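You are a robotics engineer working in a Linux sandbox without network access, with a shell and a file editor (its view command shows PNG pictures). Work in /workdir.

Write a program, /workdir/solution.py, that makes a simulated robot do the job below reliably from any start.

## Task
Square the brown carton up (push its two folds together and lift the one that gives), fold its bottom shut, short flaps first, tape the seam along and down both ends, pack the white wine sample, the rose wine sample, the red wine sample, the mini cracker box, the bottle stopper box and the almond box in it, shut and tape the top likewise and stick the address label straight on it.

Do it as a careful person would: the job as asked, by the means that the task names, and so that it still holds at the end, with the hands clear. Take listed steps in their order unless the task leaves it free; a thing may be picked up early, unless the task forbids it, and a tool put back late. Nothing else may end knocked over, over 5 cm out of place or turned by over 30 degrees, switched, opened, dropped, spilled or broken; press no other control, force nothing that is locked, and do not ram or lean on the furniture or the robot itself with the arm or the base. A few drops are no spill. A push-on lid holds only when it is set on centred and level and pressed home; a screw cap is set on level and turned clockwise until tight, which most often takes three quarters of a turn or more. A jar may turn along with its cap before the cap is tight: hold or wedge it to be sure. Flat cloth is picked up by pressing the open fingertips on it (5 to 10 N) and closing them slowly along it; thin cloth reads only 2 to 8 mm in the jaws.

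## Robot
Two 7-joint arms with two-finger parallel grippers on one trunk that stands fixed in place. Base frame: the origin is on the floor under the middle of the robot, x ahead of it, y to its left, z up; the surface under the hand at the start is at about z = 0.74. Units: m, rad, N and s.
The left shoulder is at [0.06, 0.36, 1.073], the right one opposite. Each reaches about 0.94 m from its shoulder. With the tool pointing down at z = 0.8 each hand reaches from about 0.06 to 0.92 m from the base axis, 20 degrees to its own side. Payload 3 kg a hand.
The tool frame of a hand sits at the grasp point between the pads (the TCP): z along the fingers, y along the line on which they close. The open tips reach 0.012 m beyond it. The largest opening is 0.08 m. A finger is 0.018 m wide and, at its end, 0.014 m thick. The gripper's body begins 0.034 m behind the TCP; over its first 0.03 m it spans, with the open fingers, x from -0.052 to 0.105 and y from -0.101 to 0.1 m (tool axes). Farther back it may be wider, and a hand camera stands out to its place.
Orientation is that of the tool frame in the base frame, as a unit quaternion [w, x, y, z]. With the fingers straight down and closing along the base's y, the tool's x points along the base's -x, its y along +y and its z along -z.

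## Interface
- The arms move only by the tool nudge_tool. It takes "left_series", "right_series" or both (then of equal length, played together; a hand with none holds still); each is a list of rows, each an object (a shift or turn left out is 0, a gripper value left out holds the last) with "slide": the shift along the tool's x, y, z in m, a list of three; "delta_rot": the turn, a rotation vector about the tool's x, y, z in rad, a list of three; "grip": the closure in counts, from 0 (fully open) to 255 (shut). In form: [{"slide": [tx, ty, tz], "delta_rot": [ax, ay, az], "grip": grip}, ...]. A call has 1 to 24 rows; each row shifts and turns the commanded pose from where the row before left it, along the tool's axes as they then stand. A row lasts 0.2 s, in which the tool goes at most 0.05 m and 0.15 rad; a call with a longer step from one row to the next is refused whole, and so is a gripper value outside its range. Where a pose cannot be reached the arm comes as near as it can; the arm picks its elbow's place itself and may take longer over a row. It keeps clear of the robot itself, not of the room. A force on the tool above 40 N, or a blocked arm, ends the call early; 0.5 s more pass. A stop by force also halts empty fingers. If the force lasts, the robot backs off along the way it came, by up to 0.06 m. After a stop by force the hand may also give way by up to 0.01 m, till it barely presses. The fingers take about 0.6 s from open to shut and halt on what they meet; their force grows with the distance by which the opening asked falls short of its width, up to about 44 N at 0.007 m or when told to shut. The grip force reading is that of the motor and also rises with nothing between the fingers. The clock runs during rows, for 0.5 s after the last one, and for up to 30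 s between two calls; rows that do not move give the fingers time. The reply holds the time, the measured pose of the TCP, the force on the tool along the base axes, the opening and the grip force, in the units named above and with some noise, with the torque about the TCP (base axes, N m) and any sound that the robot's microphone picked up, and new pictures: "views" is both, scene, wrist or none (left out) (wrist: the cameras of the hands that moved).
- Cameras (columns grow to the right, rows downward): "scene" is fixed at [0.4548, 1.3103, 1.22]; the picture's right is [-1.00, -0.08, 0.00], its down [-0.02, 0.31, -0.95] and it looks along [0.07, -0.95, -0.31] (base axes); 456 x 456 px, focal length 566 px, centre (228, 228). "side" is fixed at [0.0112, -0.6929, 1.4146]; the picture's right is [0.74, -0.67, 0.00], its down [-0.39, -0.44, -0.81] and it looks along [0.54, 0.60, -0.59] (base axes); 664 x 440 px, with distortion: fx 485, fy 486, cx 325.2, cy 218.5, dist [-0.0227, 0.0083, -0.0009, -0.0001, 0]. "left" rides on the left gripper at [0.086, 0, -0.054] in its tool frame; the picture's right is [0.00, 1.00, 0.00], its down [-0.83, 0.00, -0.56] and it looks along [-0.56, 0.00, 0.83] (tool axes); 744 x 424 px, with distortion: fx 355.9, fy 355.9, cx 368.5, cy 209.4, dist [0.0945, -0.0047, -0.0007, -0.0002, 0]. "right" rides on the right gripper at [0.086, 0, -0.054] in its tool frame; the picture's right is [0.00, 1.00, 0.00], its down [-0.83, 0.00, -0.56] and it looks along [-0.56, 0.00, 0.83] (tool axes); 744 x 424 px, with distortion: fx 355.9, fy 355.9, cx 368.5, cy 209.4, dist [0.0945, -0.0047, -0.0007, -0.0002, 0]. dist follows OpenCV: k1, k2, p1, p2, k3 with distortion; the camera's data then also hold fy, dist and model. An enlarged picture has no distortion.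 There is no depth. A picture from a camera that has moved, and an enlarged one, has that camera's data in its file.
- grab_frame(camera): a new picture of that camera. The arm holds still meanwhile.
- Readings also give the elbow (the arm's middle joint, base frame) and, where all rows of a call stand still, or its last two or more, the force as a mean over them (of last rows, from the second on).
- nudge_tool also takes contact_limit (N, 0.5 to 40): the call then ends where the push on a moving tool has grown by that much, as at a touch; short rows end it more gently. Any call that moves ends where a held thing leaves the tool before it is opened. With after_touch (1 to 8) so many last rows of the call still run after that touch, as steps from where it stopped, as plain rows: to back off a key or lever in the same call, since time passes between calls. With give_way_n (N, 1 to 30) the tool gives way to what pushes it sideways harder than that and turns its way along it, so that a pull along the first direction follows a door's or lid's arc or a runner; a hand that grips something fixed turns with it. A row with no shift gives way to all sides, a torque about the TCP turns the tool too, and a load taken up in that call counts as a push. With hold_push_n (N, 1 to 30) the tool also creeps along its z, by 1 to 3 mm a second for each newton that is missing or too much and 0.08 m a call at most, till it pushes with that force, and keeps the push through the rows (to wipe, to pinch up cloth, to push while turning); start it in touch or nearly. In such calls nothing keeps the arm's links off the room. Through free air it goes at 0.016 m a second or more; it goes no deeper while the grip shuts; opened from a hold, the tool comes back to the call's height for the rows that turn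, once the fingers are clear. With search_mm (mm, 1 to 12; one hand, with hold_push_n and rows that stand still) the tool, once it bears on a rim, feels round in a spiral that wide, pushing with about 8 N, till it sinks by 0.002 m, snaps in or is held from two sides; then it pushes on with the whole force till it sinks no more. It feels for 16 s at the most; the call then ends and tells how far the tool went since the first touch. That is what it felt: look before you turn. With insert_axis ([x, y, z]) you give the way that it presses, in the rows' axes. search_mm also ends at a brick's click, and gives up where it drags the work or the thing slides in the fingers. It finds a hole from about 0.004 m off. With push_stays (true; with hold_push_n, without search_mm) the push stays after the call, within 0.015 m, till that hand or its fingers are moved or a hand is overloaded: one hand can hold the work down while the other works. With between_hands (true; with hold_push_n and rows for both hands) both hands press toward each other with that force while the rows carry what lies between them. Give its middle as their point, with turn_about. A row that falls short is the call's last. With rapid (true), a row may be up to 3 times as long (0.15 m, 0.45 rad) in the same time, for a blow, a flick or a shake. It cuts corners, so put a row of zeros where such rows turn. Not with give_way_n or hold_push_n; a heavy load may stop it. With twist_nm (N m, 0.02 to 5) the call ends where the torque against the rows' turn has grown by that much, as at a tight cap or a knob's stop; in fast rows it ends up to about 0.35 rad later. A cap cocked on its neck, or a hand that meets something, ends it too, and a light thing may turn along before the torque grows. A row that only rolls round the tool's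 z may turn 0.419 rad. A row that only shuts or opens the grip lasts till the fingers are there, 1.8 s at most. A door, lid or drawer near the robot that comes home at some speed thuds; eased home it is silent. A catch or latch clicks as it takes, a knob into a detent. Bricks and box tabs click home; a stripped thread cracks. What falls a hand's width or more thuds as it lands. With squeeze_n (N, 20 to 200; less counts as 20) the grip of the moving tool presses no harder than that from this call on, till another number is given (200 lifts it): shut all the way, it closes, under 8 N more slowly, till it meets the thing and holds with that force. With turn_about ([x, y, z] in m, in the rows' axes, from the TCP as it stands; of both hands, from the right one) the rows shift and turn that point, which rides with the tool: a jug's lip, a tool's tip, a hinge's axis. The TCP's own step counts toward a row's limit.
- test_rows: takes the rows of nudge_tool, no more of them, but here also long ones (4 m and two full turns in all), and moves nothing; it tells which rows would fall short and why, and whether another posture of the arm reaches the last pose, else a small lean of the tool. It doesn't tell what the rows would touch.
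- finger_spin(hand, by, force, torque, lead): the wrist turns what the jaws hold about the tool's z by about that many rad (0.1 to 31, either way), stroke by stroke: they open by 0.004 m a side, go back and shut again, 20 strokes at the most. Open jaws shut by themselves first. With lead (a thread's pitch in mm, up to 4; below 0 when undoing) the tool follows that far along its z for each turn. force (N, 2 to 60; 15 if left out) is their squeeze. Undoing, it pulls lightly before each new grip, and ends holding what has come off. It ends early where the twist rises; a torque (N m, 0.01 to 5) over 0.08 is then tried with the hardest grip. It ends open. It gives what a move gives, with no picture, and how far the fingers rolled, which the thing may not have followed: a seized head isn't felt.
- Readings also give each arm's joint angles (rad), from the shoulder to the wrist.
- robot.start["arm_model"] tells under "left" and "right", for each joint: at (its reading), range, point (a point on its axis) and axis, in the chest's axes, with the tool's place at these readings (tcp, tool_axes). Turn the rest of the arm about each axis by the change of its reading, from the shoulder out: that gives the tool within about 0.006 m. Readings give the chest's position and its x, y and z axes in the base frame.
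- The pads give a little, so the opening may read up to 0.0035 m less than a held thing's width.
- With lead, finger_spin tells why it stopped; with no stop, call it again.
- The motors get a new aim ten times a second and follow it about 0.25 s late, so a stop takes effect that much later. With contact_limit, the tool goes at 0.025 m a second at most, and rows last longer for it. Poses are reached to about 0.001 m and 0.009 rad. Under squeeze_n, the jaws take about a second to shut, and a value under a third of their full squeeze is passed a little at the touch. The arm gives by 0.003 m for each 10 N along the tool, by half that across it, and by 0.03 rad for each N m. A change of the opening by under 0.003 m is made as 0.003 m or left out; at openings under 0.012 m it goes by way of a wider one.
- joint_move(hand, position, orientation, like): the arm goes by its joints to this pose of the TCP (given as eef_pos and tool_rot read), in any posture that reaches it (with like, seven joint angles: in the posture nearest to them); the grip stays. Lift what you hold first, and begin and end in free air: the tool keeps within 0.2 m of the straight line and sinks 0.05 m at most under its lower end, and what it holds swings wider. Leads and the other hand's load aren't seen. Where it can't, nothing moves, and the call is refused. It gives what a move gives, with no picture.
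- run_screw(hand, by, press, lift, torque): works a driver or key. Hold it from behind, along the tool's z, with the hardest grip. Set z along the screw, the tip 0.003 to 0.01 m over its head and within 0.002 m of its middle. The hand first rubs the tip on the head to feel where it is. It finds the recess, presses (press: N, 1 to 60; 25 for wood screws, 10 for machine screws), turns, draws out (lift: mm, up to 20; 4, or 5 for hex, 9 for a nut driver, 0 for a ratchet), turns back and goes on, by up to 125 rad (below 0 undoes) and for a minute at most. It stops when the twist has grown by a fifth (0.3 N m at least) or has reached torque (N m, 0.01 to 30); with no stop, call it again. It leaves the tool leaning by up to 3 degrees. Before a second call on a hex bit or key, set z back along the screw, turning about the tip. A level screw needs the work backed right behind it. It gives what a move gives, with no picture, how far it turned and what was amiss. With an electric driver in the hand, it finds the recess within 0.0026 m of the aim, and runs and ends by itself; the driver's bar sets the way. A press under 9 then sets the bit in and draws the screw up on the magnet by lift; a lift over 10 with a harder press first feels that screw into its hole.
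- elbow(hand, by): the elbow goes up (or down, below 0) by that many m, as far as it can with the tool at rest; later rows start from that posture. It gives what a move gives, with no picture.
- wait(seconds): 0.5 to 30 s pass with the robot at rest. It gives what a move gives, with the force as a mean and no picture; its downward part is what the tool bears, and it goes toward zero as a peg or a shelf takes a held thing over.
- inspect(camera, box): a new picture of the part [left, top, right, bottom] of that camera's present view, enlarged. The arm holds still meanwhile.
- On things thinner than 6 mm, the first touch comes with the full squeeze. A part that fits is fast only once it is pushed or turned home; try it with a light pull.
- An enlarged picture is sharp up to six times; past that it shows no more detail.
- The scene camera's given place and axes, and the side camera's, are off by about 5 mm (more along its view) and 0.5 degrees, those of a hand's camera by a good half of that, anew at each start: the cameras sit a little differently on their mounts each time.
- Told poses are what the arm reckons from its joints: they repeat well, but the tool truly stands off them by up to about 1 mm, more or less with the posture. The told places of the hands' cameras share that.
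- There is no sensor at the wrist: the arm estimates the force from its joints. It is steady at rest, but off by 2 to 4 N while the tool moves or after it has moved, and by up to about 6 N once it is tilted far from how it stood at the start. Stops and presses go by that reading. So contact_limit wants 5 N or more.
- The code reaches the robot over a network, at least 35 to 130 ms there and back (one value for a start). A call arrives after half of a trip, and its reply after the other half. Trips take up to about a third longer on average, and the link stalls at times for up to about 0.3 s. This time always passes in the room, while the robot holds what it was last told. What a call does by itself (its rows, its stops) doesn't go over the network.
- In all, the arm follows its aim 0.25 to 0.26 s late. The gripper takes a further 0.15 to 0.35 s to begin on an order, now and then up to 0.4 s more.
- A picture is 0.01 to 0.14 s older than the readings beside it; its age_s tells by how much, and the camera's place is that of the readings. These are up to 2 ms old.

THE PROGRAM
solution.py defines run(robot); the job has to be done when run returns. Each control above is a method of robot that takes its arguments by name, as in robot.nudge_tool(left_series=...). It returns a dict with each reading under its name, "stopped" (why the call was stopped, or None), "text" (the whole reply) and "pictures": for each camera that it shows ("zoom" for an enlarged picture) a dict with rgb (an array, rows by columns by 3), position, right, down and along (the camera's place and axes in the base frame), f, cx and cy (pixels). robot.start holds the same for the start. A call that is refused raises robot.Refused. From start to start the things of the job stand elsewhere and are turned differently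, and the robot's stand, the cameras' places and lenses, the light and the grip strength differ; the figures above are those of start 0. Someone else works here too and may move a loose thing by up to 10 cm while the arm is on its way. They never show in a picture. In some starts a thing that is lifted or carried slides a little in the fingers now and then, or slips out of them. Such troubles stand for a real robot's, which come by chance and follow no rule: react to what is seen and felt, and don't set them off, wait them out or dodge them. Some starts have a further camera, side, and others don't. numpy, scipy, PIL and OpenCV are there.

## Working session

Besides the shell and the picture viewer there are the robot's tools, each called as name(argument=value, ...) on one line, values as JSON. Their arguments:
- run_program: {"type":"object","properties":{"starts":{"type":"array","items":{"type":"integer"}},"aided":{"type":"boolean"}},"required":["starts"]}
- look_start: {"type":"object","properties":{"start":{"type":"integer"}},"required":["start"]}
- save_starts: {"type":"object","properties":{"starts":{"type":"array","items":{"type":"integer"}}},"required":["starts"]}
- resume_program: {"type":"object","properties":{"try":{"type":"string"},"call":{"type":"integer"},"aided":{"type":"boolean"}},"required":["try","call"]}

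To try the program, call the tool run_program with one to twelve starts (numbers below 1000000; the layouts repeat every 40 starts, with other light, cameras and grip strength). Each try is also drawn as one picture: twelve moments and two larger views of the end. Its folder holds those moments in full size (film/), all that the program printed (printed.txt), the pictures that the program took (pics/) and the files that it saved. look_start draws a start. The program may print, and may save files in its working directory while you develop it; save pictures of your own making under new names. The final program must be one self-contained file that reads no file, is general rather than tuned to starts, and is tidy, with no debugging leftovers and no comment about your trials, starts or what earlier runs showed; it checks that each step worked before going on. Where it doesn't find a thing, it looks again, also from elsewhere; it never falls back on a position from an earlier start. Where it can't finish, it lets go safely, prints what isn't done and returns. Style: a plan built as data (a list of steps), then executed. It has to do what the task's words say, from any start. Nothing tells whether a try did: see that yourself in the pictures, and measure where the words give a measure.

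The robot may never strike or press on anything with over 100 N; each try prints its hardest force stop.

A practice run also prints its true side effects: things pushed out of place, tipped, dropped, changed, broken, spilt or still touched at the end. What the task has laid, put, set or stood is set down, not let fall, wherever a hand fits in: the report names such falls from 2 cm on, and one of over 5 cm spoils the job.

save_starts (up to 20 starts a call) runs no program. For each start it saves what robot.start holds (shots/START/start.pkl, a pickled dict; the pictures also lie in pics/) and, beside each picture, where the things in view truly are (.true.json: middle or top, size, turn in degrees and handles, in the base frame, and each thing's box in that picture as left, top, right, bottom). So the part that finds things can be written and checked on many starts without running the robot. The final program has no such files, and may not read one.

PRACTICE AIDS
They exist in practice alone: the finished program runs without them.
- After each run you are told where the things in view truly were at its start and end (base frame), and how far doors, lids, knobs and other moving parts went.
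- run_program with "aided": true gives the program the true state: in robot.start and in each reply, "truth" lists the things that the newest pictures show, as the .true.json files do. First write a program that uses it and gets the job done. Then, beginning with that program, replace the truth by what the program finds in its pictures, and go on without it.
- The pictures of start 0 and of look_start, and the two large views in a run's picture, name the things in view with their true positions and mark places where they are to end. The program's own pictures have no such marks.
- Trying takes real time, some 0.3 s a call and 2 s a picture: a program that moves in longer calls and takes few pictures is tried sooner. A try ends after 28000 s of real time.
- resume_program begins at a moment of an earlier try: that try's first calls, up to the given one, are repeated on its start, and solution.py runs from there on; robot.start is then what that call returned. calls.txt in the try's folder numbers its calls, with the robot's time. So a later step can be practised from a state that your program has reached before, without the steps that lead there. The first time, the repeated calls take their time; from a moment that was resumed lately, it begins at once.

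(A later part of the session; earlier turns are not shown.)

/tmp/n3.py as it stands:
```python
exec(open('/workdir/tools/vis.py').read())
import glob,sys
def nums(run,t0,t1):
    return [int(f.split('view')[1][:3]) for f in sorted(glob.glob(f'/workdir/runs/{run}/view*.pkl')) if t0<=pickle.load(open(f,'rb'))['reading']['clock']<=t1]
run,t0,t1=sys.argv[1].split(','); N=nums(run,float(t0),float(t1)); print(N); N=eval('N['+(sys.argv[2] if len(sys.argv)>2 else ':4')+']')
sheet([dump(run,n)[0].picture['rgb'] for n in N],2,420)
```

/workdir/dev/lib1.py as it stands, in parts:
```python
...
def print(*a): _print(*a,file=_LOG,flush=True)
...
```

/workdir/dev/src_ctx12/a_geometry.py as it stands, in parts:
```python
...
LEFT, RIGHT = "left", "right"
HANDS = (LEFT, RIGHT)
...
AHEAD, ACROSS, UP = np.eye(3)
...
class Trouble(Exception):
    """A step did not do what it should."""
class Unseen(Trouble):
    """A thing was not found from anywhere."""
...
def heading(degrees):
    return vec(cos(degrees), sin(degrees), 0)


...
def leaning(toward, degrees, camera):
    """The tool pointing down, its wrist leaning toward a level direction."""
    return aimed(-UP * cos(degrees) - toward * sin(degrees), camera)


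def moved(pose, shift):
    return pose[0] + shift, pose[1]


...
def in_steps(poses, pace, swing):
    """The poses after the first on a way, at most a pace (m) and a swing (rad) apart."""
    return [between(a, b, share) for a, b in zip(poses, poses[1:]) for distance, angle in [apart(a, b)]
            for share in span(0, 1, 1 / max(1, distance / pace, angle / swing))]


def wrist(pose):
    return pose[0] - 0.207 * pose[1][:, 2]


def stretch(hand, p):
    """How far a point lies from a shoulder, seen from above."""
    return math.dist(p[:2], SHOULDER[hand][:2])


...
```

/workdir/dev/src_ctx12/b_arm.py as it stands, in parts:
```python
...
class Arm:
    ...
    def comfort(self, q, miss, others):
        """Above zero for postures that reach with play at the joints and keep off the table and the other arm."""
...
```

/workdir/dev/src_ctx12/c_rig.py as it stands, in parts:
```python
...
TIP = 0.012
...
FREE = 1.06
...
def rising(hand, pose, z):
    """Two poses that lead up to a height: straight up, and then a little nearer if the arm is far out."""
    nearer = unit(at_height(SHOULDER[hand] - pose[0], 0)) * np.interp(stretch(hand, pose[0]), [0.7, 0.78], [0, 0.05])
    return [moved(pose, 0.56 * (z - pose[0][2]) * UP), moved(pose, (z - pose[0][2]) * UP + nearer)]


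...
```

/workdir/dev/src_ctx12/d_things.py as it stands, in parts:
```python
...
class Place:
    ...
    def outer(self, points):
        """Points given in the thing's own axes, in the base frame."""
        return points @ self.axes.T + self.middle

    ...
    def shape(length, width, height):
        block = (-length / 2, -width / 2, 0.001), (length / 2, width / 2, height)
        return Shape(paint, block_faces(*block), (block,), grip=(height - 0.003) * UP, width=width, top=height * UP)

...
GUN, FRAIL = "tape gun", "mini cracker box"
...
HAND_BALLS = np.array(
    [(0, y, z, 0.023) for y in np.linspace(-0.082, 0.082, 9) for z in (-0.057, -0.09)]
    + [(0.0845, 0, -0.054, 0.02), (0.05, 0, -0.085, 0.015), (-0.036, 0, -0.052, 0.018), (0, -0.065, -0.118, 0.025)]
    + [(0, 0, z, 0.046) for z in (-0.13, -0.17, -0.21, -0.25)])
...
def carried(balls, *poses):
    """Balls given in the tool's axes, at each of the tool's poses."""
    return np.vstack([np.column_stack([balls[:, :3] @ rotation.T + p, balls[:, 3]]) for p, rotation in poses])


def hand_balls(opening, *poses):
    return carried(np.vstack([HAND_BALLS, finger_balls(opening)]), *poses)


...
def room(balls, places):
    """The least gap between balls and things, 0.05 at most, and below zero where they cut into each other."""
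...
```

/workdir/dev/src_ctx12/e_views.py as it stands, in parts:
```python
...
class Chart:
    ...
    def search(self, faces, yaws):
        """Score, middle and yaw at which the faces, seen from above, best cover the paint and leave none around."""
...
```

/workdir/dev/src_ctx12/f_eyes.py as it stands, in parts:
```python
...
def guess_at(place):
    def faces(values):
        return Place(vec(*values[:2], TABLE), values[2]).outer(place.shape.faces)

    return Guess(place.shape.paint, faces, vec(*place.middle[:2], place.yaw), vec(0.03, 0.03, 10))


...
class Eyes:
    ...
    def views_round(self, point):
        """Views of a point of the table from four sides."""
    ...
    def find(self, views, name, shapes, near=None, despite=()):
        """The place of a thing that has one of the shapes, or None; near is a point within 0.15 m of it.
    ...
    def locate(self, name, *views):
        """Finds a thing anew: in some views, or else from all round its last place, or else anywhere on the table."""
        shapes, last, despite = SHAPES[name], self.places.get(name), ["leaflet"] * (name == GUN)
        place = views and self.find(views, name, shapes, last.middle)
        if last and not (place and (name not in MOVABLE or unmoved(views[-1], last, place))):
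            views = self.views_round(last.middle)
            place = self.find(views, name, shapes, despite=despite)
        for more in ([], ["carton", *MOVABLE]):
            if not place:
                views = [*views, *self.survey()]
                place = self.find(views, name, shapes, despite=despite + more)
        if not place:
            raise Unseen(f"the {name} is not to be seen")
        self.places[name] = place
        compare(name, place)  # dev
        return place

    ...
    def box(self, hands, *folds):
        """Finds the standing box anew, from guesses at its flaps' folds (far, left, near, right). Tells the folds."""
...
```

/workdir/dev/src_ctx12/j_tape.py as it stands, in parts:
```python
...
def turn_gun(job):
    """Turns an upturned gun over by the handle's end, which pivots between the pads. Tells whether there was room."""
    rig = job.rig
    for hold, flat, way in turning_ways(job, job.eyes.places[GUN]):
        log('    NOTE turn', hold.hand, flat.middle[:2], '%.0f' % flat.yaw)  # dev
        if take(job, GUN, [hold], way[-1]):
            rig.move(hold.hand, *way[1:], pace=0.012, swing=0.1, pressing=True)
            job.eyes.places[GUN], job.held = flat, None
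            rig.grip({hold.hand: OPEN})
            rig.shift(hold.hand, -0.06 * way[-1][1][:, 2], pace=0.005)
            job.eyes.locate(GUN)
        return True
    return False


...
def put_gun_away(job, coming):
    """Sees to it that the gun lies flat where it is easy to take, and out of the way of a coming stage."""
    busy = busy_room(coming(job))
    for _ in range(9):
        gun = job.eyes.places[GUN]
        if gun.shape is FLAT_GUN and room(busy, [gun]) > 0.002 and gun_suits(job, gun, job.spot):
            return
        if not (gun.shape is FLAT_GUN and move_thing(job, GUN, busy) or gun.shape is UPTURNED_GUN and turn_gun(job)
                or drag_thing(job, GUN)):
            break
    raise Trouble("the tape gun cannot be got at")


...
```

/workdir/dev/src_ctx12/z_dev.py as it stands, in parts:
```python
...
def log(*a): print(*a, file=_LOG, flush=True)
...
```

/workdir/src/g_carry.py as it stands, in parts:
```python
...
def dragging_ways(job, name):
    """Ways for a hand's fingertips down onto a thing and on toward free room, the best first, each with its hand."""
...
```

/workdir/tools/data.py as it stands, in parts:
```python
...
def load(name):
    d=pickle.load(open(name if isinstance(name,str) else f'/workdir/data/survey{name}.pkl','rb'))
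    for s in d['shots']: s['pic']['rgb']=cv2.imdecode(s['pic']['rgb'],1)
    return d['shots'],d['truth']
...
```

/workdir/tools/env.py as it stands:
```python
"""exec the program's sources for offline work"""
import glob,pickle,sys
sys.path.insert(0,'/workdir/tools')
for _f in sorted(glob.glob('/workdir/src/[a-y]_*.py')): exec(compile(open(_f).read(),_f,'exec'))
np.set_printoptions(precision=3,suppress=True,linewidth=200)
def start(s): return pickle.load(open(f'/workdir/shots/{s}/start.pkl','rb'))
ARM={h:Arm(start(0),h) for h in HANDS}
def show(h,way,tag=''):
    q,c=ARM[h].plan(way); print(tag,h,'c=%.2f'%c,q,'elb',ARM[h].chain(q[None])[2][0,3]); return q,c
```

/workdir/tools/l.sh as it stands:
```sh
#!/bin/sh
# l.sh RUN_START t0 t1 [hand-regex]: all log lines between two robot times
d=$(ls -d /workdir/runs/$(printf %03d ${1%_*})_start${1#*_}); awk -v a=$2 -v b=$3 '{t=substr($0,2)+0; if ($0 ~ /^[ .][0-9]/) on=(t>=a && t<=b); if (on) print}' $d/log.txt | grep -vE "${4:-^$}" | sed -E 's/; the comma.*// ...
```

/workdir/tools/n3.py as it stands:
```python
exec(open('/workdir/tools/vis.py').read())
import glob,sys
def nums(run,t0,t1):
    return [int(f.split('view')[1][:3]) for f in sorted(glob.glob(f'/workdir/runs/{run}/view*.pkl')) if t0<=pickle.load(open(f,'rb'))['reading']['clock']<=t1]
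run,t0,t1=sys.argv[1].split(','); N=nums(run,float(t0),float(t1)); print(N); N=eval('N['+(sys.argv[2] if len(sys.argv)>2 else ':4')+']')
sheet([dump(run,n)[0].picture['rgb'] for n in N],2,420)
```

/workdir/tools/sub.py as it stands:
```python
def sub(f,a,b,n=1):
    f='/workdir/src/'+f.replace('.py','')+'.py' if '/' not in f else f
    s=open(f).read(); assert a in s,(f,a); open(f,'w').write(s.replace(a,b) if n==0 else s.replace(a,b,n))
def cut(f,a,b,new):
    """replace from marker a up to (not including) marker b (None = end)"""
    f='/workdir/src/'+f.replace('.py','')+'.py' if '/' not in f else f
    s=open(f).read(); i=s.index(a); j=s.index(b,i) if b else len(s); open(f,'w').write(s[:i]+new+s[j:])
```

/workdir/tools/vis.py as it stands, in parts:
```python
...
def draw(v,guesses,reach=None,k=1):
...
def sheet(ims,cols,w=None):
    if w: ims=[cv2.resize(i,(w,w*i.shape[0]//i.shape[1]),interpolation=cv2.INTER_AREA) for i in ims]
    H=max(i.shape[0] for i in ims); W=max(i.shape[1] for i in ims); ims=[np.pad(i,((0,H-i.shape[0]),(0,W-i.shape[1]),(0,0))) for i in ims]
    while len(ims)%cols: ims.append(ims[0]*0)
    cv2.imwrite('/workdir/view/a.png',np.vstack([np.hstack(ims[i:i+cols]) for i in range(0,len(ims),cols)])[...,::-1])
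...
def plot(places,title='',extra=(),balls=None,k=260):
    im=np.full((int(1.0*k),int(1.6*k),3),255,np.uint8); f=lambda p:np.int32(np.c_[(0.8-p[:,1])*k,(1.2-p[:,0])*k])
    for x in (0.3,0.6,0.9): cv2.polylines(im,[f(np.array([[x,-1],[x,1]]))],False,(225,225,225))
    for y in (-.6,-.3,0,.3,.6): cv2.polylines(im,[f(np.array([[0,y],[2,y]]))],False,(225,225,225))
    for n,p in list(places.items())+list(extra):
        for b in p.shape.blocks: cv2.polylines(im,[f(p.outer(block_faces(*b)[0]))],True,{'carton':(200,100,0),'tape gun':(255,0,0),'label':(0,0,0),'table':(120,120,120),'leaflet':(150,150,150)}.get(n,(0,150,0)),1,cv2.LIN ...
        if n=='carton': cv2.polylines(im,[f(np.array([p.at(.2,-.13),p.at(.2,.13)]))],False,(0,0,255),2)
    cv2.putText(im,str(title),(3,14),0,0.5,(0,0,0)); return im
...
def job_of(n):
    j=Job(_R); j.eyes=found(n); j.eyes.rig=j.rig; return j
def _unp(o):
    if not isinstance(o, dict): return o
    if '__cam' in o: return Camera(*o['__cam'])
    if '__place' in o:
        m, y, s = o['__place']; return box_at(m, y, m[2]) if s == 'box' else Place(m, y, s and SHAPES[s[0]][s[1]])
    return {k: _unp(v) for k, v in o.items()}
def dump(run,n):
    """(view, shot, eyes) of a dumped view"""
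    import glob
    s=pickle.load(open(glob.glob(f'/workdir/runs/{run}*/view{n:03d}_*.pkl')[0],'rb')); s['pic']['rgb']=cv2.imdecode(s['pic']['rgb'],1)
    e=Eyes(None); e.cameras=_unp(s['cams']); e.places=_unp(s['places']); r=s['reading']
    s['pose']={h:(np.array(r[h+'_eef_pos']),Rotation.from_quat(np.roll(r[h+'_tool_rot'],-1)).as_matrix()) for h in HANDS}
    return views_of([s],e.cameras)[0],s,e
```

```bash
cd /workdir && sh tools/l.sh 90_43 325 410 | grep -v "find tape" | head -40; grep -B14 -A1 "CMP tape gun \[0.776" runs/090_start43/log.txt | cut -c1-120;  python3 tools/n3.py 090_start43,362,410 ":8"
```

```text
.325.5 r [0.723 -0.163 0.939] e [1 0 1] 0.00 F [-2 2 -1] w0.050 
.326.9 r [0.721 -0.163 0.833] e [-1 0 0] 0.00 F [-3 0 0] w0.050 
. unmoved 1.00 109 0.000
 CMP tape gun [0.759 -0.148] -4 err [0 0] 0.4 
.329.3 r [0.722 -0.164 0.812] e [0 -1 -1] 0.01 F [-2 1 0] w0.050 
.331.6 r [0.722 -0.163 0.783] e [0 0 0] 0.00 F [-2 -1 -1] w0.050 
.332.8 r [0.722 -0.163 0.783] e [0 0 0] 0.00 F [-2 -1 -1] w0.022 
.333.6 l [0.518 0.455 1.12 ] e [0 0 0] 0.00 F [0 0 0] w0.080 
 337.3 l [0.502 0.303 1.065] jm [0.1 -0.3 0.02 2.41 0.01 1.03 0.18] 
.338.9 l [0.511 0.184 0.985] e [0 1 0] 0.01 F [0 0 -1] w0.080 
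 341.7 l [0.512 0.183 0.941] e [2 -1 6] 0.01 F [-1 1 13] w0.078 
 347.1 l [0.512 0.183 0.941] e [2 -1 6] 0.00 F [-1 1 14] w0.078 
 347.1 r [0.566 -0.034 0.981] e [0 -1 1] 0.01 F [2 0 -7] w0.022 
 349.4 l [0.512 0.183 0.941] e [2 -1 6] 0.00 F [-2 1 14] w0.078 
.349.4 r [0.512 0.01 0.997] e [-1 0 -1] 0.01 F [2 1 -6] w0.023 
 351.1 l [0.512 0.183 0.941] e [2 -1 6] 0.00 F [-3 1 15] w0.078 
.351.1 r [0.513 0.01 0.997] e [1 0 0] 0.01 F [0 0 -6] w0.023 
 354.8 l [0.512 0.183 0.941] e [2 -1 6] 0.00 F [-4 1 15] w0.078 
.354.8 r [0.724 0.169 1.019] e [0 0 2] 0.01 F [1 2 -7] w0.022 
 handle -69.0 [0 0 0 0 far] [-67. -1. -6.]
 SLID
 358.7 l [0.512 0.183 0.941] e [2 -1 6] 0.00 F [-2 0 15] w0.078 
.358.7 r [0.512 0.009 1.018] e [0 -1 1] 0.01 F [0 1 -6] w0.022 
 handle -70.0 [0 0 0 0 far] [-67. -0. -7.]
 361.3 l [0.513 0.183 0.945] e [2 -1 10] 0.01 F [-2 0 8] w0.080 row 7 (right hand): LEFT
 361.3 r [0.514 -0.024 1.045] e [-9 190 217] 1.64 F [1 2 -2] w0.000 [-0.89 0.47 1.31 2.25 1.22 0.97 0.38] row 7 (right hand): LEFT
TROUBLE stopped in row 7 (right hand): LEFT
.363.6 l [0.512 0.184 0.971] e [0 1 -4] 0.00 F [-1 0 0] w0.080 
.363.6 r [0.52 -0.052 1.051] e [0 1 0] 0.00 F [-1 1 -2] w0.000 
.364.6 r [0.52 -0.053 1.06 ] e [0 -1 0] 0.00 F [0 2 -3] w0.000 
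 367.7 r [0.42 -0.46 1.14] jm [-0.26 -0.58 -0.01 2.45 -0. 1.27 -0.26] 
.368.9 l [0.512 0.184 1.059] e [0 0 -1] 0.00 F [0 0 0] w0.080 
 371.4 l [0.421 0.46 1.14 ] jm [-0.25 -0.58 -0.02 2.46 -0.01 1.26 -0.26] 
.373.0 r [0.42 -0.46 1.14] e [0 0 0] 0.00 F [-2 1 -1] w0.080 
 376.3 r [0.447 0.051 1.13 ] jm [0.08 0.02 0.67 1.91 0.21 1.22 1.53] 
.377.1 r [0.448 0.05 1.13 ] e [0 -1 0] 0.01 F [-1 -1 -1] w0.080 
.380.3 r [0.433 -0.084 1.13 ] e [-1 0 0] 0.01 F [-2 0 1] w0.080 
.383.5 r [0.573 -0.105 1.13 ] e [0 0 0] 0.01 F [-2 1 -1] w0.080 
.386.5 r [0.597 0.025 1.13 ] e [1 0 0] 0.00 F [-1 0 -1] w0.080 
 CMP tape gun [0.776 0.105] 191 err [214 85] 3.7 tilt 91 shape10
.383.5 r [ 0.573 -0.105  1.13 ] e [0 0 0] 0.01 F [-2  1 -1] w0.080  
.386.5 r [0.597 0.025 1.13 ] e [1 0 0] 0.00 F [-1  0 -1] w0.080  
.   find tape gun 0.31 0.19 251 [0.8094 0.0813 5.5642]
.   find tape gun 0.29 0.27 168 [  0.8532   0.1535 345.2988]
.   find tape gun 0.30 0.35 573 [0.7106 0.0925 9.7271]
.   find tape gun 0.33 0.47 376 [ 0.7375  0.0376 14.1081]
.   find tape gun 0.32 0.31 415 [ 0.7291  0.0369 10.1428]
.   find tape gun 0.31 0.32 485 [0.7234 0.0362 9.8683]
.   find tape gun 0.30 0.28 512 [ 0.721   0.0351 10.5935]
.   find tape gun 0.29 0.30 500 [0.7185 0.035  9.9338]
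.   find tape gun 0.27 0.32 527 [ 0.7205  0.035  10.601 ]
.   find tape gun 0.31 0.56 250 [  0.7811   0.1066 192.4585]
.   find tape gun 0.39 0.57 240 [  0.7765   0.1045 190.7009]
.   find tape gun 0.42 0.17 231 [  0.8018   0.1111 163.1109]
    CMP tape gun [0.776 0.105] 191 err [214  85] 3.7 tilt 91 shape10
 404.2 l [0.513 0.454 1.12 ] jm [-0.17 -0.26 -0.12  2.23  0.24  1.24 -1.87] 
[41, 42, 43, 44, 45, 46]
```

View /workdir/view/a.png

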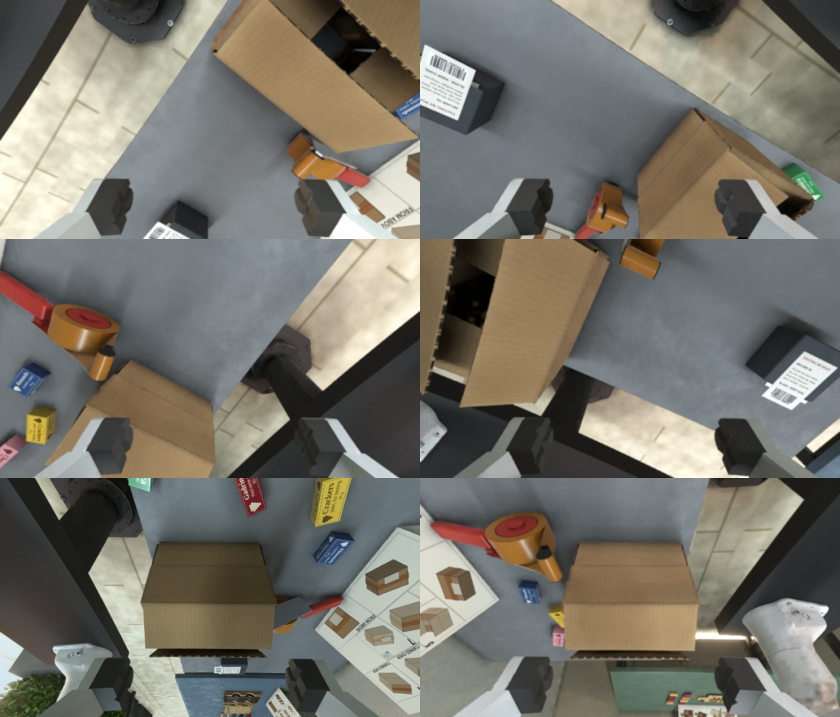

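```bash
cd /workdir && python3 - <<'P'
import glob,re
for d in sorted(glob.glob('runs/0[7-9]*_start*')):
    try: L=open(d+'/log.txt').read().split('\n')
    except: continue
    out=[]
    for i,l in enumerate(L):
        if re.match(r'    tape gun (right|left) -?1',l): out.append('|')
        if 'SLID' in l: out.append('SLID'+re.search(r'handle ([-\d.]+)',L[i-1]+'handle 0')[1])
        if l.startswith('TROUBLE') and 'held thing' in l and 'right hand' in l:
            out.append('DROP:'+re.search(r'row (\d+)',l)[1]+','.join(x.split(':')[0] for x in l.split('@')[-1].split() if x.split(':')[0] in('draw_tape','put_at','roll_tape','turn_gun','carry')))
    s=' '.join(out)
    if 'SLID' in s or 'DROP' in s: print(d[5:],s)
P
```

```text
071_start47 | | | DROP:7draw_tape |
072_start15 | DROP:14draw_tape,carry | |
072_start25 | | | | | | DROP:5draw_tape,carry | DROP:14draw_tape,carry |
072_start27 | DROP:7draw_tape,carry |
072_start3 | | | | DROP:10draw_tape,carry | | DROP:7draw_tape,carry | DROP:19draw_tape,carry
072_start9 | DROP:6put_at | DROP:19draw_tape,carry | | DROP:14put_at,carry
075_start12 | DROP:6draw_tape,roll_tape
075_start25 | | | DROP:8draw_tape,carry | | | | SLID-29.8 | | | | | | | | | DROP:11draw_tape,carry | | | | | | DROP:6draw_tape,carry | DROP:6put_at,carry | | DROP:24draw_tape,carry
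075_start29 | | DROP:23put_at,carry |
075_start3 | | | | | | | | | | | DROP:16draw_tape,carry | | | | | | | | DROP:18draw_tape,carry | | | | | |
075_start9 | DROP:18put_at,carry | DROP:13put_at,carry
079_start29 | | | DROP:6put_at
079_start3 | | DROP:6draw_tape,carry | | | | | DROP:5draw_tape,roll_tape
079_start43 | | DROP:8draw_tape,carry | | | SLID-14.5 | | DROP:6draw_tape,carry | | | SLID-14.5 | SLID-13.3 | SLID-14.5
079_start47 | DROP:22draw_tape,carry | DROP:4put_at,carry | DROP:17draw_tape,carry
079_start9 | | DROP:6draw_tape,carry | SLID-29.8 |
082_start1 | SLID-14.0 DROP:14put_at,carry | DROP:6draw_tape,carry | | DROP:8draw_tape,carry | SLID-13.3 | SLID-12.5 | SLID-11.3 | SLID-14.3 | SLID-12.5 DROP:7put_at,carry | SLID-12.5 | SLID-12.3
082_start10 | DROP:13draw_tape,carry | |
082_start11 | | DROP:17put_at,carry
082_start43 | | | | SLID-11.0 | SLID-11.3 | DROP:9put_at,carry | | SLID-11.5 DROP:14put_at,carry | | | |
082_start5 | DROP:8draw_tape,carry | |
082_start6 | | SLID-29.8 |
085_start43 | SLID-26.3 | | SLID-24.8 | SLID-25.8 | SLID-25.8 DROP:3put_at | SLID-26.5 | SLID-24.8 | SLID-25.5 | SLID-25.3 | SLID-25.8
088_start43 | DROP:22draw_tape,roll_tape | | | | | | | | |
090_start1 | | | | | SLID-61.0 |
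090_start43 | | DROP:15draw_tape,carry | SLID-69.0 DROP:7put_at,carry
090_start8 | DROP:6draw_tape,carry | |
```

```bash
cd /workdir && sed -n 60,100p tools/vis.py; cat tools/data.py | head -20; cat tools/t6.py; ls runs/090_start43/*.pkl | grep state | tr '\n' ' '
```

```text
    return {k: _unp(v) for k, v in o.items()}
def dump(run,n):
    """(view, shot, eyes) of a dumped view"""
    import glob
    s=pickle.load(open(glob.glob(f'/workdir/runs/{run}*/view{n:03d}_*.pkl')[0],'rb')); s['pic']['rgb']=cv2.imdecode(s['pic']['rgb'],1)
    e=Eyes(None); e.cameras=_unp(s['cams']); e.places=_unp(s['places']); r=s['reading']
    s['pose']={h:(np.array(r[h+'_eef_pos']),Rotation.from_quat(np.roll(r[h+'_tool_rot'],-1)).as_matrix()) for h in HANDS}
    return views_of([s],e.cameras)[0],s,e
exec(open('/workdir/tools/env.py').read())
def load(name):
    d=pickle.load(open(name if isinstance(name,str) else f'/workdir/data/survey{name}.pkl','rb'))
    for s in d['shots']: s['pic']['rgb']=cv2.imdecode(s['pic']['rgb'],1)
    return d['shots'],d['truth']
def place(t,turn=0): return Place(vec(*t['centre']),t['yaw']+turn)
exec(open('/workdir/tools/vis.py').read())
import sys
rng=np.random.default_rng(int(sys.argv[1])); res=[]
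for run in sys.argv[2:]:
    st=pickle.load(open(f'/workdir/runs/{run}/state_tape.pkl','rb'))
    for k in range(14):
        j=job_of(3); j.eyes.places=_unp(st['eyes'])['places']; j.spot=_unp(st['job'])['spot']; j.gun_home=_unp(st['job'])['gun_home']; b=j.box
        while True:
            g=Place(at_height(b.at(rng.uniform(-.1,.28),rng.uniform(-.4,.1)),TABLE),rng.uniform(-180,180),UPTURNED_GUN if k%3 else FLAT_GUN)
            if gun_fits(j,g,0.0): break
        s='%s %s %.0f:'%(run[9:],g.middle[:2].round(2),g.yaw); t=time.time(); busy=busy_room(taping_stage(b))
        for i in range(9):
            j.eyes.places[GUN]=g
            if g.shape is FLAT_GUN:
                if room(busy,[g])>.002 and gun_suits(j,g,j.spot): s+=' ready'; break
                h=first_hold(j,GUN,GUN_HOLDS); p=h and gun_parking(j,busy,h)
                if p: g=p; s+=' move'+h.hand[0]; continue
            else:
                w=next(turning_ways(j,g),None)
                if w: g=w[1]; s+=' turn'+w[0].hand[0]; continue
            w=next(dragging_ways(j,GUN),None)
            if not w: s+=' STUCK'; break
            j.dragged+=w[1][-2][0],w[1][-1][0]; g=replace(g,middle=g.middle+.92*(w[1][-1][0]-w[1][-2][0])); s+=' drag'+'!'*int(room(place_balls(g),j.eyes.others(GUN))<-.005)
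        print(s,'%.0fs'%(time.time()-t),flush=True)
runs/090_start43/state_fold.pkl runs/090_start43/state_look.pkl runs/090_start43/state_room.pkl runs/090_start43/state_square.pkl runs/090_start43/state_stand.pkl runs/090_start43/state_t1.pkl runs/090_start43/state_t10.pkl runs/090_start43/state_t2.pkl runs/090_start43/state_t3.pkl runs/090_start43/state_t4.pkl runs/090_start43/state_t5.pkl runs/090_start43/state_t6.pkl runs/090_start43/state_t7.pkl runs/090_start43/state_t8.pkl runs/090_start43/state_t9.pkl runs/090_start43/state_tape.pkl 
```

```bash
cd /workdir && cat >> tools/vis.py <<'P'
def job_at(run,state):
    st=pickle.load(open(f'/workdir/runs/{run}/state_{state}.pkl','rb')); j=job_of(3); j.eyes.places=_unp(st['eyes'])['places']
    vars(j).update({k:v for k,v in _unp(st['job']).items() if k!='held'}); return j
P
python3 - <<'P'
exec(open('/workdir/tools/vis.py').read())
j=job_at('090_start43','t3'); P=j.eyes.places; g=P[GUN]; top=g.outer(g.shape.top+TIP*UP); print(top,g.shape.underside, j.box.middle,j.box.yaw)
for lean in (0,20,35):
  for t in range(0,360,45)[:8 if lean else 1]:
    out=[]
    for c in range(0,360,45):
        f=top,leaning(heading(g.yaw+t),lean,heading(g.yaw+c)); poses=[*rising(LEFT,f,FREE)[::-1],moved(f,.09*UP),f]
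        b=hand_balls(0,*in_steps(poses,.04,1))
        r=lambda b:min((int(1000*room(b,[p])),n[:3]) for n,p in P.items() if n not in('table',GUN))
        out.append('%d%s/%d%s/%d%s'%(*r(b),*r(hand_balls(0,moved(f,.1*g.across))),*r(hand_balls(0,moved(f,-.1*g.across)))))
    print(lean,t,*out)
sheet([plot(P,k=350)],1)
P
```

```text
[0.749 0.081 0.86 ] -1 [0.531 0.185 0.927] 2.6004400053346637
0 0 7car/50alm/-38car -9car/48car/-23car 4car/50alm/-38car 32car/50alm/-6car 30car/50alm/11car -9car/48car/-23car 4car/50alm/-38car -8car/49car/-22car
20 0 -13car/41car/-51car -37car/47car/-51car -13car/50alm/-64car -13car/50alm/-38car -13car/41car/-38car -37car/47car/-51car -13car/50alm/-64car -21car/45car/-38car
20 45 15car/50alm/-47car -27car/50alm/-41car 17car/50alm/-54car 22car/50alm/-19car 21car/50alm/-15car -27car/50alm/-41car 17car/50alm/-54car -19car/50alm/-33car
20 90 26car/50alm/-35car -4car/50alm/-18car 23car/50alm/-36car 36car/50alm/-2car 40car/50alm/14car -4car/50alm/-18car 23car/50alm/-36car -6car/50alm/-20car
20 135 25car/50alm/-20car 10car/50alm/-3car 19car/50alm/-20car 48car/50alm/8car 50alm/50alm/27car 10car/50alm/-3car 19car/50alm/-20car 10car/50alm/-3car
20 180 11car/50alm/-14car 12car/50alm/-1car 9car/50alm/-14car 50alm/50alm/14car 48car/50alm/31car 12car/50alm/-1car 9car/50alm/-14car 15car/50alm/1car
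20 225 -8car/50alm/-25car 2car/39car/-11car -5car/50alm/-24car 42car/50alm/7car 37car/50alm/23car 2car/39car/-11car -5car/50alm/-24car 3car/41car/-11car
20 270 -10car/50alm/-40car -11car/21car/-25car -25car/50alm/-43car 25car/50alm/-9car 23car/50alm/9car -11car/21car/-25car -25car/50alm/-43car -11car/36car/-25car
20 315 -12car/37car/-49car -29car/27car/-43car -17car/41car/-60car -12car/41car/-31car -12car/34car/-27car -29car/27car/-43car -24car/41car/-60car -18car/38car/-32car
35 0 -18car/28car/-68car -43car/50alm/-68car -18car/50alm/-75car -18car/50alm/-68car -21car/28car/-68car -43car/50alm/-73car -18car/42car/-79car -27car/41car/-68car
35 45 12car/50alm/-51car -28car/50alm/-54car 23car/50alm/-54car 18car/50alm/-39car 8car/50alm/-39car -28car/50alm/-54car 14car/50alm/-54car -26car/50alm/-40car
35 90 38car/50alm/-33car 2car/50alm/-11car 36car/50alm/-34car 43car/50alm/4car 47car/50alm/15car 2car/50alm/-11car 36car/50alm/-34car -2car/50alm/-21car
35 135 47car/50alm/-4car 28car/50alm/14car 33car/50alm/-4car 50alm/50alm/19car 50alm/50alm/39car 28car/50alm/14car 33car/50alm/-4car 28car/50alm/14car
35 180 26car/50alm/7car 30car/50alm/16car 26car/50alm/8car 50alm/50alm/30car 50alm/50alm/47car 30car/50alm/16car 26car/50alm/8car 37car/50alm/23car
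35 225 0car/50alm/-14car 10car/38car/-3car 3car/50alm/-10car 46car/50alm/21car 45car/50alm/31car 10car/38car/-3car 3car/50alm/-10car 10car/39car/-3car
35 270 -22car/31car/-42car -14car/10car/-23car -31car/31car/-46car 13car/31car/-8car 17car/31car/3car -14car/10car/-23car -31car/31car/-46car -23car/31car/-29car
35 315 -44car/-2car/-58car -44car/-2car/-58car -44car/-2car/-71car -44car/-2car/-58car -44car/-2car/-58car -44car/-2car/-58car -44car/-2car/-71car -44car/-2car/-58car
```

View /workdir/view/a.png

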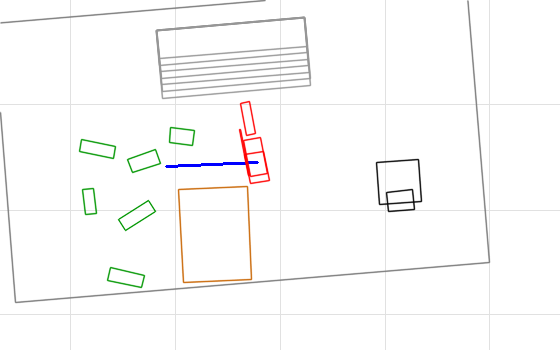

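```bash
cd /workdir && python3 - <<'P'
exec(open('/workdir/tools/vis.py').read())
j=job_at('090_start43','t3'); P=j.eyes.places; g=P[GUN]; top=g.outer(g.shape.top+TIP*UP)
print(next(dragging_ways(j,GUN),None))
for hand in HANDS:
  for lean,t,c in ((0,0,180),(0,0,135),(0,0,0),(20,90,180),(20,45,180),(35,45,135),(20,270,180)):
    f=top,leaning(heading(g.yaw+t),lean,heading(g.yaw+c))
    print(hand,lean,t,c,'%.2f'%stretch(hand,wrist(f)),'%.3f'%room(carried(HAND_BALLS,f),[g]),*['%.2f'%j.rig.comfort(hand,[*rising(hand,f,FREE)[::-1],moved(f,.09*UP),f,moved(f,s*g.across)]) for s in (0.1,0.05,-0.05,-0.1)])
P
```

```text
None
left 0 0 180 0.74 -0.033 0.18 0.45 0.45 0.45
left 0 0 135 0.74 -0.033 0.18 0.45 0.45 0.45
left 0 0 0 0.74 -0.033 0.18 0.45 0.45 0.45
left 20 90 180 0.78 -0.036 -13.28 -13.28 0.30 0.30
left 20 45 180 0.73 -0.043 0.26 0.45 0.45 0.45
left 35 45 135 0.73 -0.038 0.22 0.45 0.45 0.45
left 20 270 180 0.71 -0.029 0.45 0.45 0.45 0.45
right 0 0 180 0.82 -0.033 -15.81 -15.81 -15.81 -15.92
right 0 0 135 0.82 -0.033 -15.82 -15.82 -15.82 -15.88
right 0 0 0 0.82 -0.033 -15.87 -15.87 -15.87 -15.94
right 20 90 180 0.79 -0.036 0.21 0.21 -3.22 -3.22
right 20 45 180 0.75 -0.043 0.45 0.45 0.45 0.23
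right 35 45 135 0.71 -0.038 0.45 0.45 0.45 0.45
right 20 270 180 0.85 -0.029 -13.84 -13.84 -13.84 -13.84
```

```bash
cd /workdir && ls runs/090_start43/film | tr '\n' ' '; python3 - <<'P'
exec(open('/workdir/tools/vis.py').read())
ims=[]
for n in (41,42,43,44,45,46,47,48):
    v,s,e=dump('090_start43',n); t=s['truth']['red tape gun']; print(n,s['reading']['clock'],{k:t[k] for k in t if k in('centre','yaw','tilt','size')})
    if n in (43,46):
        g=job_at('090_start43','t3').eyes.places[GUN]; ims.append(draw(v,[guess_at(g)])[:300,:400])
sheet(ims,2)
P
```

```text
00_0s.png 01_32s.png 02_59s.png 03_84s.png 04_107s.png 05_143s.png 06_174s.png 07_217s.png 08_273s.png 09_342s.png 10_428s.png 11_516s.png 41 377.1 {'centre': [0.562, 0.02, 0.926], 'size': [0.307, 0.125, 0.058], 'yaw': 7.0, 'tilt': 91}
42 380.3 {'centre': [0.562, 0.02, 0.926], 'size': [0.307, 0.125, 0.058], 'yaw': 7.0, 'tilt': 91}
43 383.5 {'centre': [0.562, 0.02, 0.926], 'size': [0.307, 0.125, 0.058], 'yaw': 7.0, 'tilt': 91}
44 386.5 {'centre': [0.562, 0.02, 0.926], 'size': [0.307, 0.125, 0.058], 'yaw': 7.0, 'tilt': 91}
45 407.2 {'centre': [0.562, 0.02, 0.926], 'size': [0.307, 0.125, 0.058], 'yaw': 7.0, 'tilt': 91}
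46 407.2 {'centre': [0.562, 0.02, 0.926], 'size': [0.307, 0.125, 0.058], 'yaw': 7.0, 'tilt': 91}
47 421.8 {'centre': [0.562, 0.02, 0.926], 'size': [0.307, 0.125, 0.058], 'yaw': 7.0, 'tilt': 91}
48 421.8 {'centre': [0.562, 0.02, 0.926], 'size': [0.307, 0.125, 0.058], 'yaw': 7.0, 'tilt': 91}
```

View /workdir/view/a.png

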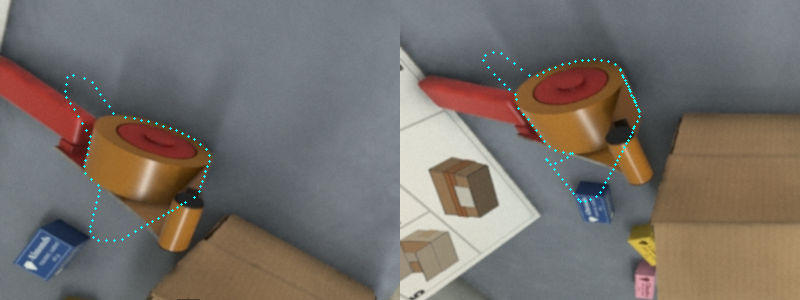

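```bash
cd /workdir; python3 - <<'P'
exec(open('/workdir/tools/vis.py').read())
ims=[dump('090_start43',n)[0].picture['rgb'][:260,:330] for n in (46,48,50,52,56,60)]
sheet(ims,3,260)
P
```

```text
(no output)
```

View /workdir/view/a.png

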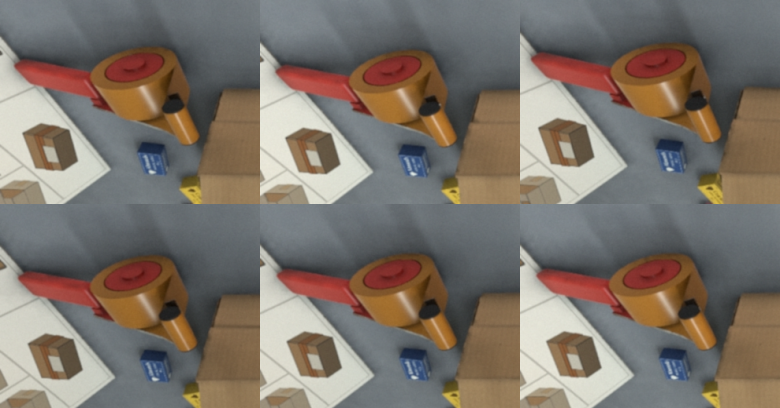

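```bash
cd /workdir && python3 - <<'P'
exec(open('tools/sub.py').read())
sub('f_eyes','''            raise Unseen(f"the {name} is not to be seen")
''','''            raise Unseen(f"the {name} is not to be seen")
        if name == GUN and last and math.dist(place.middle, last.middle) > 0.12:  # from afar, it is hard to tell how it lies
            place = self.find(self.views_round(place.middle), name, shapes, despite=despite) or place
''')
sub('j_tape','''            break
    raise Trouble("the tape gun cannot be got at")''','''            job.eyes.locate(GUN)
            break
    raise Trouble("the tape gun cannot be got at")''')
P
sh tools/l.sh 90_1 395 450 "^ [0-9.]+ l" | head -40; grep -E "handle|felt" runs/090_start*/log.txt | cut -c10-110 | grep -v start18
```

```text
.396.0 r [0.728 0.152 1.018] e [0 0 1] 0.01 F [1 3 -4] w0.022 
 handle -1.5 [-10.1 -1.5 2.5 11.4 1.5] 0.79 [2. -0. 7.]
 398.1 r [0.711 0.166 1.063] e [3 -1 1] 0.02 F [7 2 -3] w0.022 heard: rip
 403.6 r [0.665 0.167 1.118] e [1 0 1] 0.00 F [4 2 0] w0.023 heard: rip, rip
 404.9 r [0.666 0.166 1.119] e [2 -2 2] 0.03 F [6 2 4] w0.023 
 lag 12.9
.405.8 r [0.666 0.166 1.119] e [2 -2 1] 0.02 F [6 2 1] w0.023 
 lag 13.8
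.406.6 r [0.666 0.166 1.12 ] e [2 -2 0] 0.02 F [5 3 0] w0.023 
 lag 12.7
.407.4 r [0.666 0.167 1.122] e [2 -1 1] 0.01 F [4 1 -1] w0.023 
 lag 10.8
.408.2 r [0.664 0.168 1.124] e [0 0 1] 0.01 F [1 2 0] w0.022 
 lag 1.5
 408.9 r [0.664 0.167 1.122] e [1 -1 1] 0.01 F [2 1 -1] w0.022 heard: rip
 NOTE felt -4.0
.410.3 l [0.516 0.185 0.974] e [0 0 -1] 0.00 F [-2 -1 -1] w0.080 
.411.3 l [0.487 0.236 1.005] e [0 1 0] 0.00 F [-3 0 0] w0.080 
.414.7 l [0.518 0.247 0.954] e [0 -1 0] 0.01 F [-3 -2 1] w0.080 
 421.9 r [0.301 0.174 1.085] e [0 -1 3] 0.00 F [-1 2 3] w0.022 heard: rip, rip, rip, rip
 425.2 r [0.25 0.174 1.034] e [15 -3 42] 0.18 F [0 2 -2] w0.022 [-0.66 0.14 1.83 2.53 2.86 0.84 -1.15] 
TROUBLE the right hand fell short by 0.045 m and 0.18 rad @tape_seam:1823 draw_tape:1804 roll_tape:1777 round_corner:1757 move:324 follow:30
.427.7 l [0.518 0.267 0.967] e [-1 0 1] 0.00 F [-3 -1 -1] w0.080 
.428.8 l [0.519 0.268 1.06 ] e [1 0 0] 0.00 F [-1 -1 0] w0.080 
 438.3 r [0.355 0.007 1.003] e [0 1 0] 0.00 F [1 1 -3] w0.022 heard: snap
.444.4 r [0.543 -0.29 0.869] e [1 0 1] 0.01 F [0 0 -4] w0.022 
.447.8 r [0.612 -0.401 0.828] e [0 1 0] 0.01 F [-1 0 -3] w0.022 
.449.6 r [0.612 -0.401 0.804] e [0 0 1] 0.02 F [-1 0 -1] w0.022 
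start0/log.txt:    handle 0.5 [-5.2  0.4  0.3  0.   0.3] 0.90 [-1. -1. -1.]
start0/log.txt:    NOTE felt -0.6
start0/log.txt:    handle 0.7 [-4.7  1.   0.9  0.2  0.5] 0.86 [-0. -1. -0.]
start0/log.txt:    handle 0.5 [-5.3  1.1  0.4  0.9  0.5] 0.91 [ 1. -0. -1.]
start0/log.txt:    NOTE felt -0.7
start0/log.txt:    handle -0.0 [-5.3  0.4  0.4  0.6  0.3] 0.88 [-1. -1. -0.]
start1/log.txt:    handle -1.5 [-10.1  -1.5   2.5  11.4   1.5] 0.79 [ 2. -0.  7.]
start1/log.txt:    NOTE felt -4.0
start1/log.txt:    handle 1.7 [-6.6 -1.2  2.4 10.7  1. ] 0.81 [ 2. -0.  7.]
start1/log.txt:    NOTE felt -2.8
start1/log.txt:    handle -0.8 [-9.4 -1.8  2.4 11.   1.5] 0.71 [2. 0. 7.]
start1/log.txt:    NOTE felt -3.5
start1/log.txt:    handle -0.8 [-8.9 -2.   2.3 10.   1.4] 0.83 [ 1. -1.  7.]
start1/log.txt:    NOTE felt -3.8
start1/log.txt:    handle 8.0 [-8.6  0.7  0.7  7.5  0.1] 0.68 [-2. -0.  5.]
start1/log.txt:    handle -61.0 [0 0 0 0 far] [-58.  -1.   4.]
start1/log.txt:    handle -62.0 [0 0 0 0 far] [-58.  -1.   3.]
start1/log.txt:    handle -0.0 [-7.7 -1.5  2.  10.2  1.7] 0.81 [ 2. -0.  6.]
start1/log.txt:    NOTE felt -3.4
start1/log.txt:    handle -3.0 [-9.3 -0.6  1.6  8.   0.9] 0.69 [-2. -0.  6.]
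start16/log.txt:    handle -0.5 [-7.3 -0.4  2.2  1.8  0.2] 0.93 [ 1. -0. -0.]
start16/log.txt:    NOTE felt -0.4
start16/log.txt:    handle 8.0 [-7.  -0.2  2.5  1.7  0.5] 0.92 [ 0. -1. -0.]
start16/log.txt:    handle 1.0 [-5.3 -0.3  2.   1.1  0.3] 0.93 [ 0.  0. -1.]
start16/log.txt:    NOTE felt 0.2
start16/log.txt:    handle 0.7 [-5.3 -0.1  2.1  0.7  0.5] 0.90 [-0. -0.  0.]
start17/log.txt:    handle 2.0 [-4.2  0.2  1.7  0.5  0.2] 0.87 [ 2. -1.  1.]
start17/log.txt:    NOTE felt 0.4
start17/log.txt:    handle 2.7 [-3.2  0.5  1.7  0.2  0.5] 0.93 [ 2. -1.  1.]
start17/log.txt:    handle 0.7 [-6.4 -0.2  1.7  0.7  0.5] 0.93 [ 0. -1.  0.]
start17/log.txt:    NOTE felt 0.4
start17/log.txt:    handle 0.7 [-4.1  0.3  0.8  0.   0.5] 0.88 [ 1. -0. -0.]
start19/log.txt:    handle -1.5 [-8.9 -0.4  2.   1.1  0.1] 0.91 [-1. -0.  0.]
start19/log.txt:    NOTE felt -1.7
start19/log.txt:    handle 8.0 [-9.6  0.3  2.1  1.1  0.7] 0.96 [-1. -1.  0.]
start19/log.txt:    handle 0.7 [-6.1 -0.3  2.   0.7  0.1] 0.88 [ 0. -1.  0.]
start19/log.txt:    NOTE felt -0.7
start19/log.txt:    handle -0.0 [-6.1  0.1  2.   0.4  0.4] 0.93 [-1. -1.  0.]
start20/log.txt:    handle 0.2 [-7.2 -0.4  2.1  1.1  0.1] 0.89 [ 1. -1. -0.]
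start20/log.txt:    NOTE felt -0.0
start20/log.txt:    handle 8.0 [-7.2 -0.4  2.   1.4  0.4] 0.90 [ 0. -1. -0.]
start20/log.txt:    handle -0.0 [-7.4 -0.6  1.9  0.9  0.2] 0.92 [ 1. -1. -0.]
start20/log.txt:    NOTE felt 0.1
start20/log.txt:    handle -0.5 [-8.1 -0.4  2.   1.4  0.4] 0.93 [ 0. -1. -1.]
start3/log.txt:    handle 0.2 [-4.9 -0.   0.8  1.2  0. ] 0.91 [ 2. -1. -1.]
start3/log.txt:    NOTE felt 0.6
start3/log.txt:    handle 8.0 [-3.8 -0.3 -0.2 -0.6  2.9] 0.87 [ 0. -2. -1.]
start3/log.txt:    handle -0.5 [-5.7  0.2  1.4  1.2 -0.1] 0.90 [ 1. -1. -0.]
start3/log.txt:    NOTE felt -0.2
start3/log.txt:    handle -2.5 [-5.6 -0.2  1.   0.6  3.3] 0.87 [-1. -3.  0.]
start43/log.txt:    handle -69.0 [0 0 0 0 far] [-67.  -1.  -6.]
start43/log.txt:    handle -70.0 [0 0 0 0 far] [-67.  -0.  -7.]
start8/log.txt:    handle 2.0 [-2.4 -0.   0.4 -0.7 -0. ] 0.91 [ 0. -1.  0.]
start8/log.txt:    NOTE felt -1.1
start8/log.txt:    handle 8.0 [-3.7 -0.1 -0.3 -0.5  3.1] 0.87 [-2. -2. -1.]
start8/log.txt:    handle 2.2 [-2.7  1.2  1.1  0.3 -0.3] 0.89 [ 1. -0.  1.]
start8/log.txt:    NOTE felt -0.5
start8/log.txt:    handle 0.5 [-3.8  0.2  0.9 -0.6  0.4] 0.85 [-1. -1.  1.]
```

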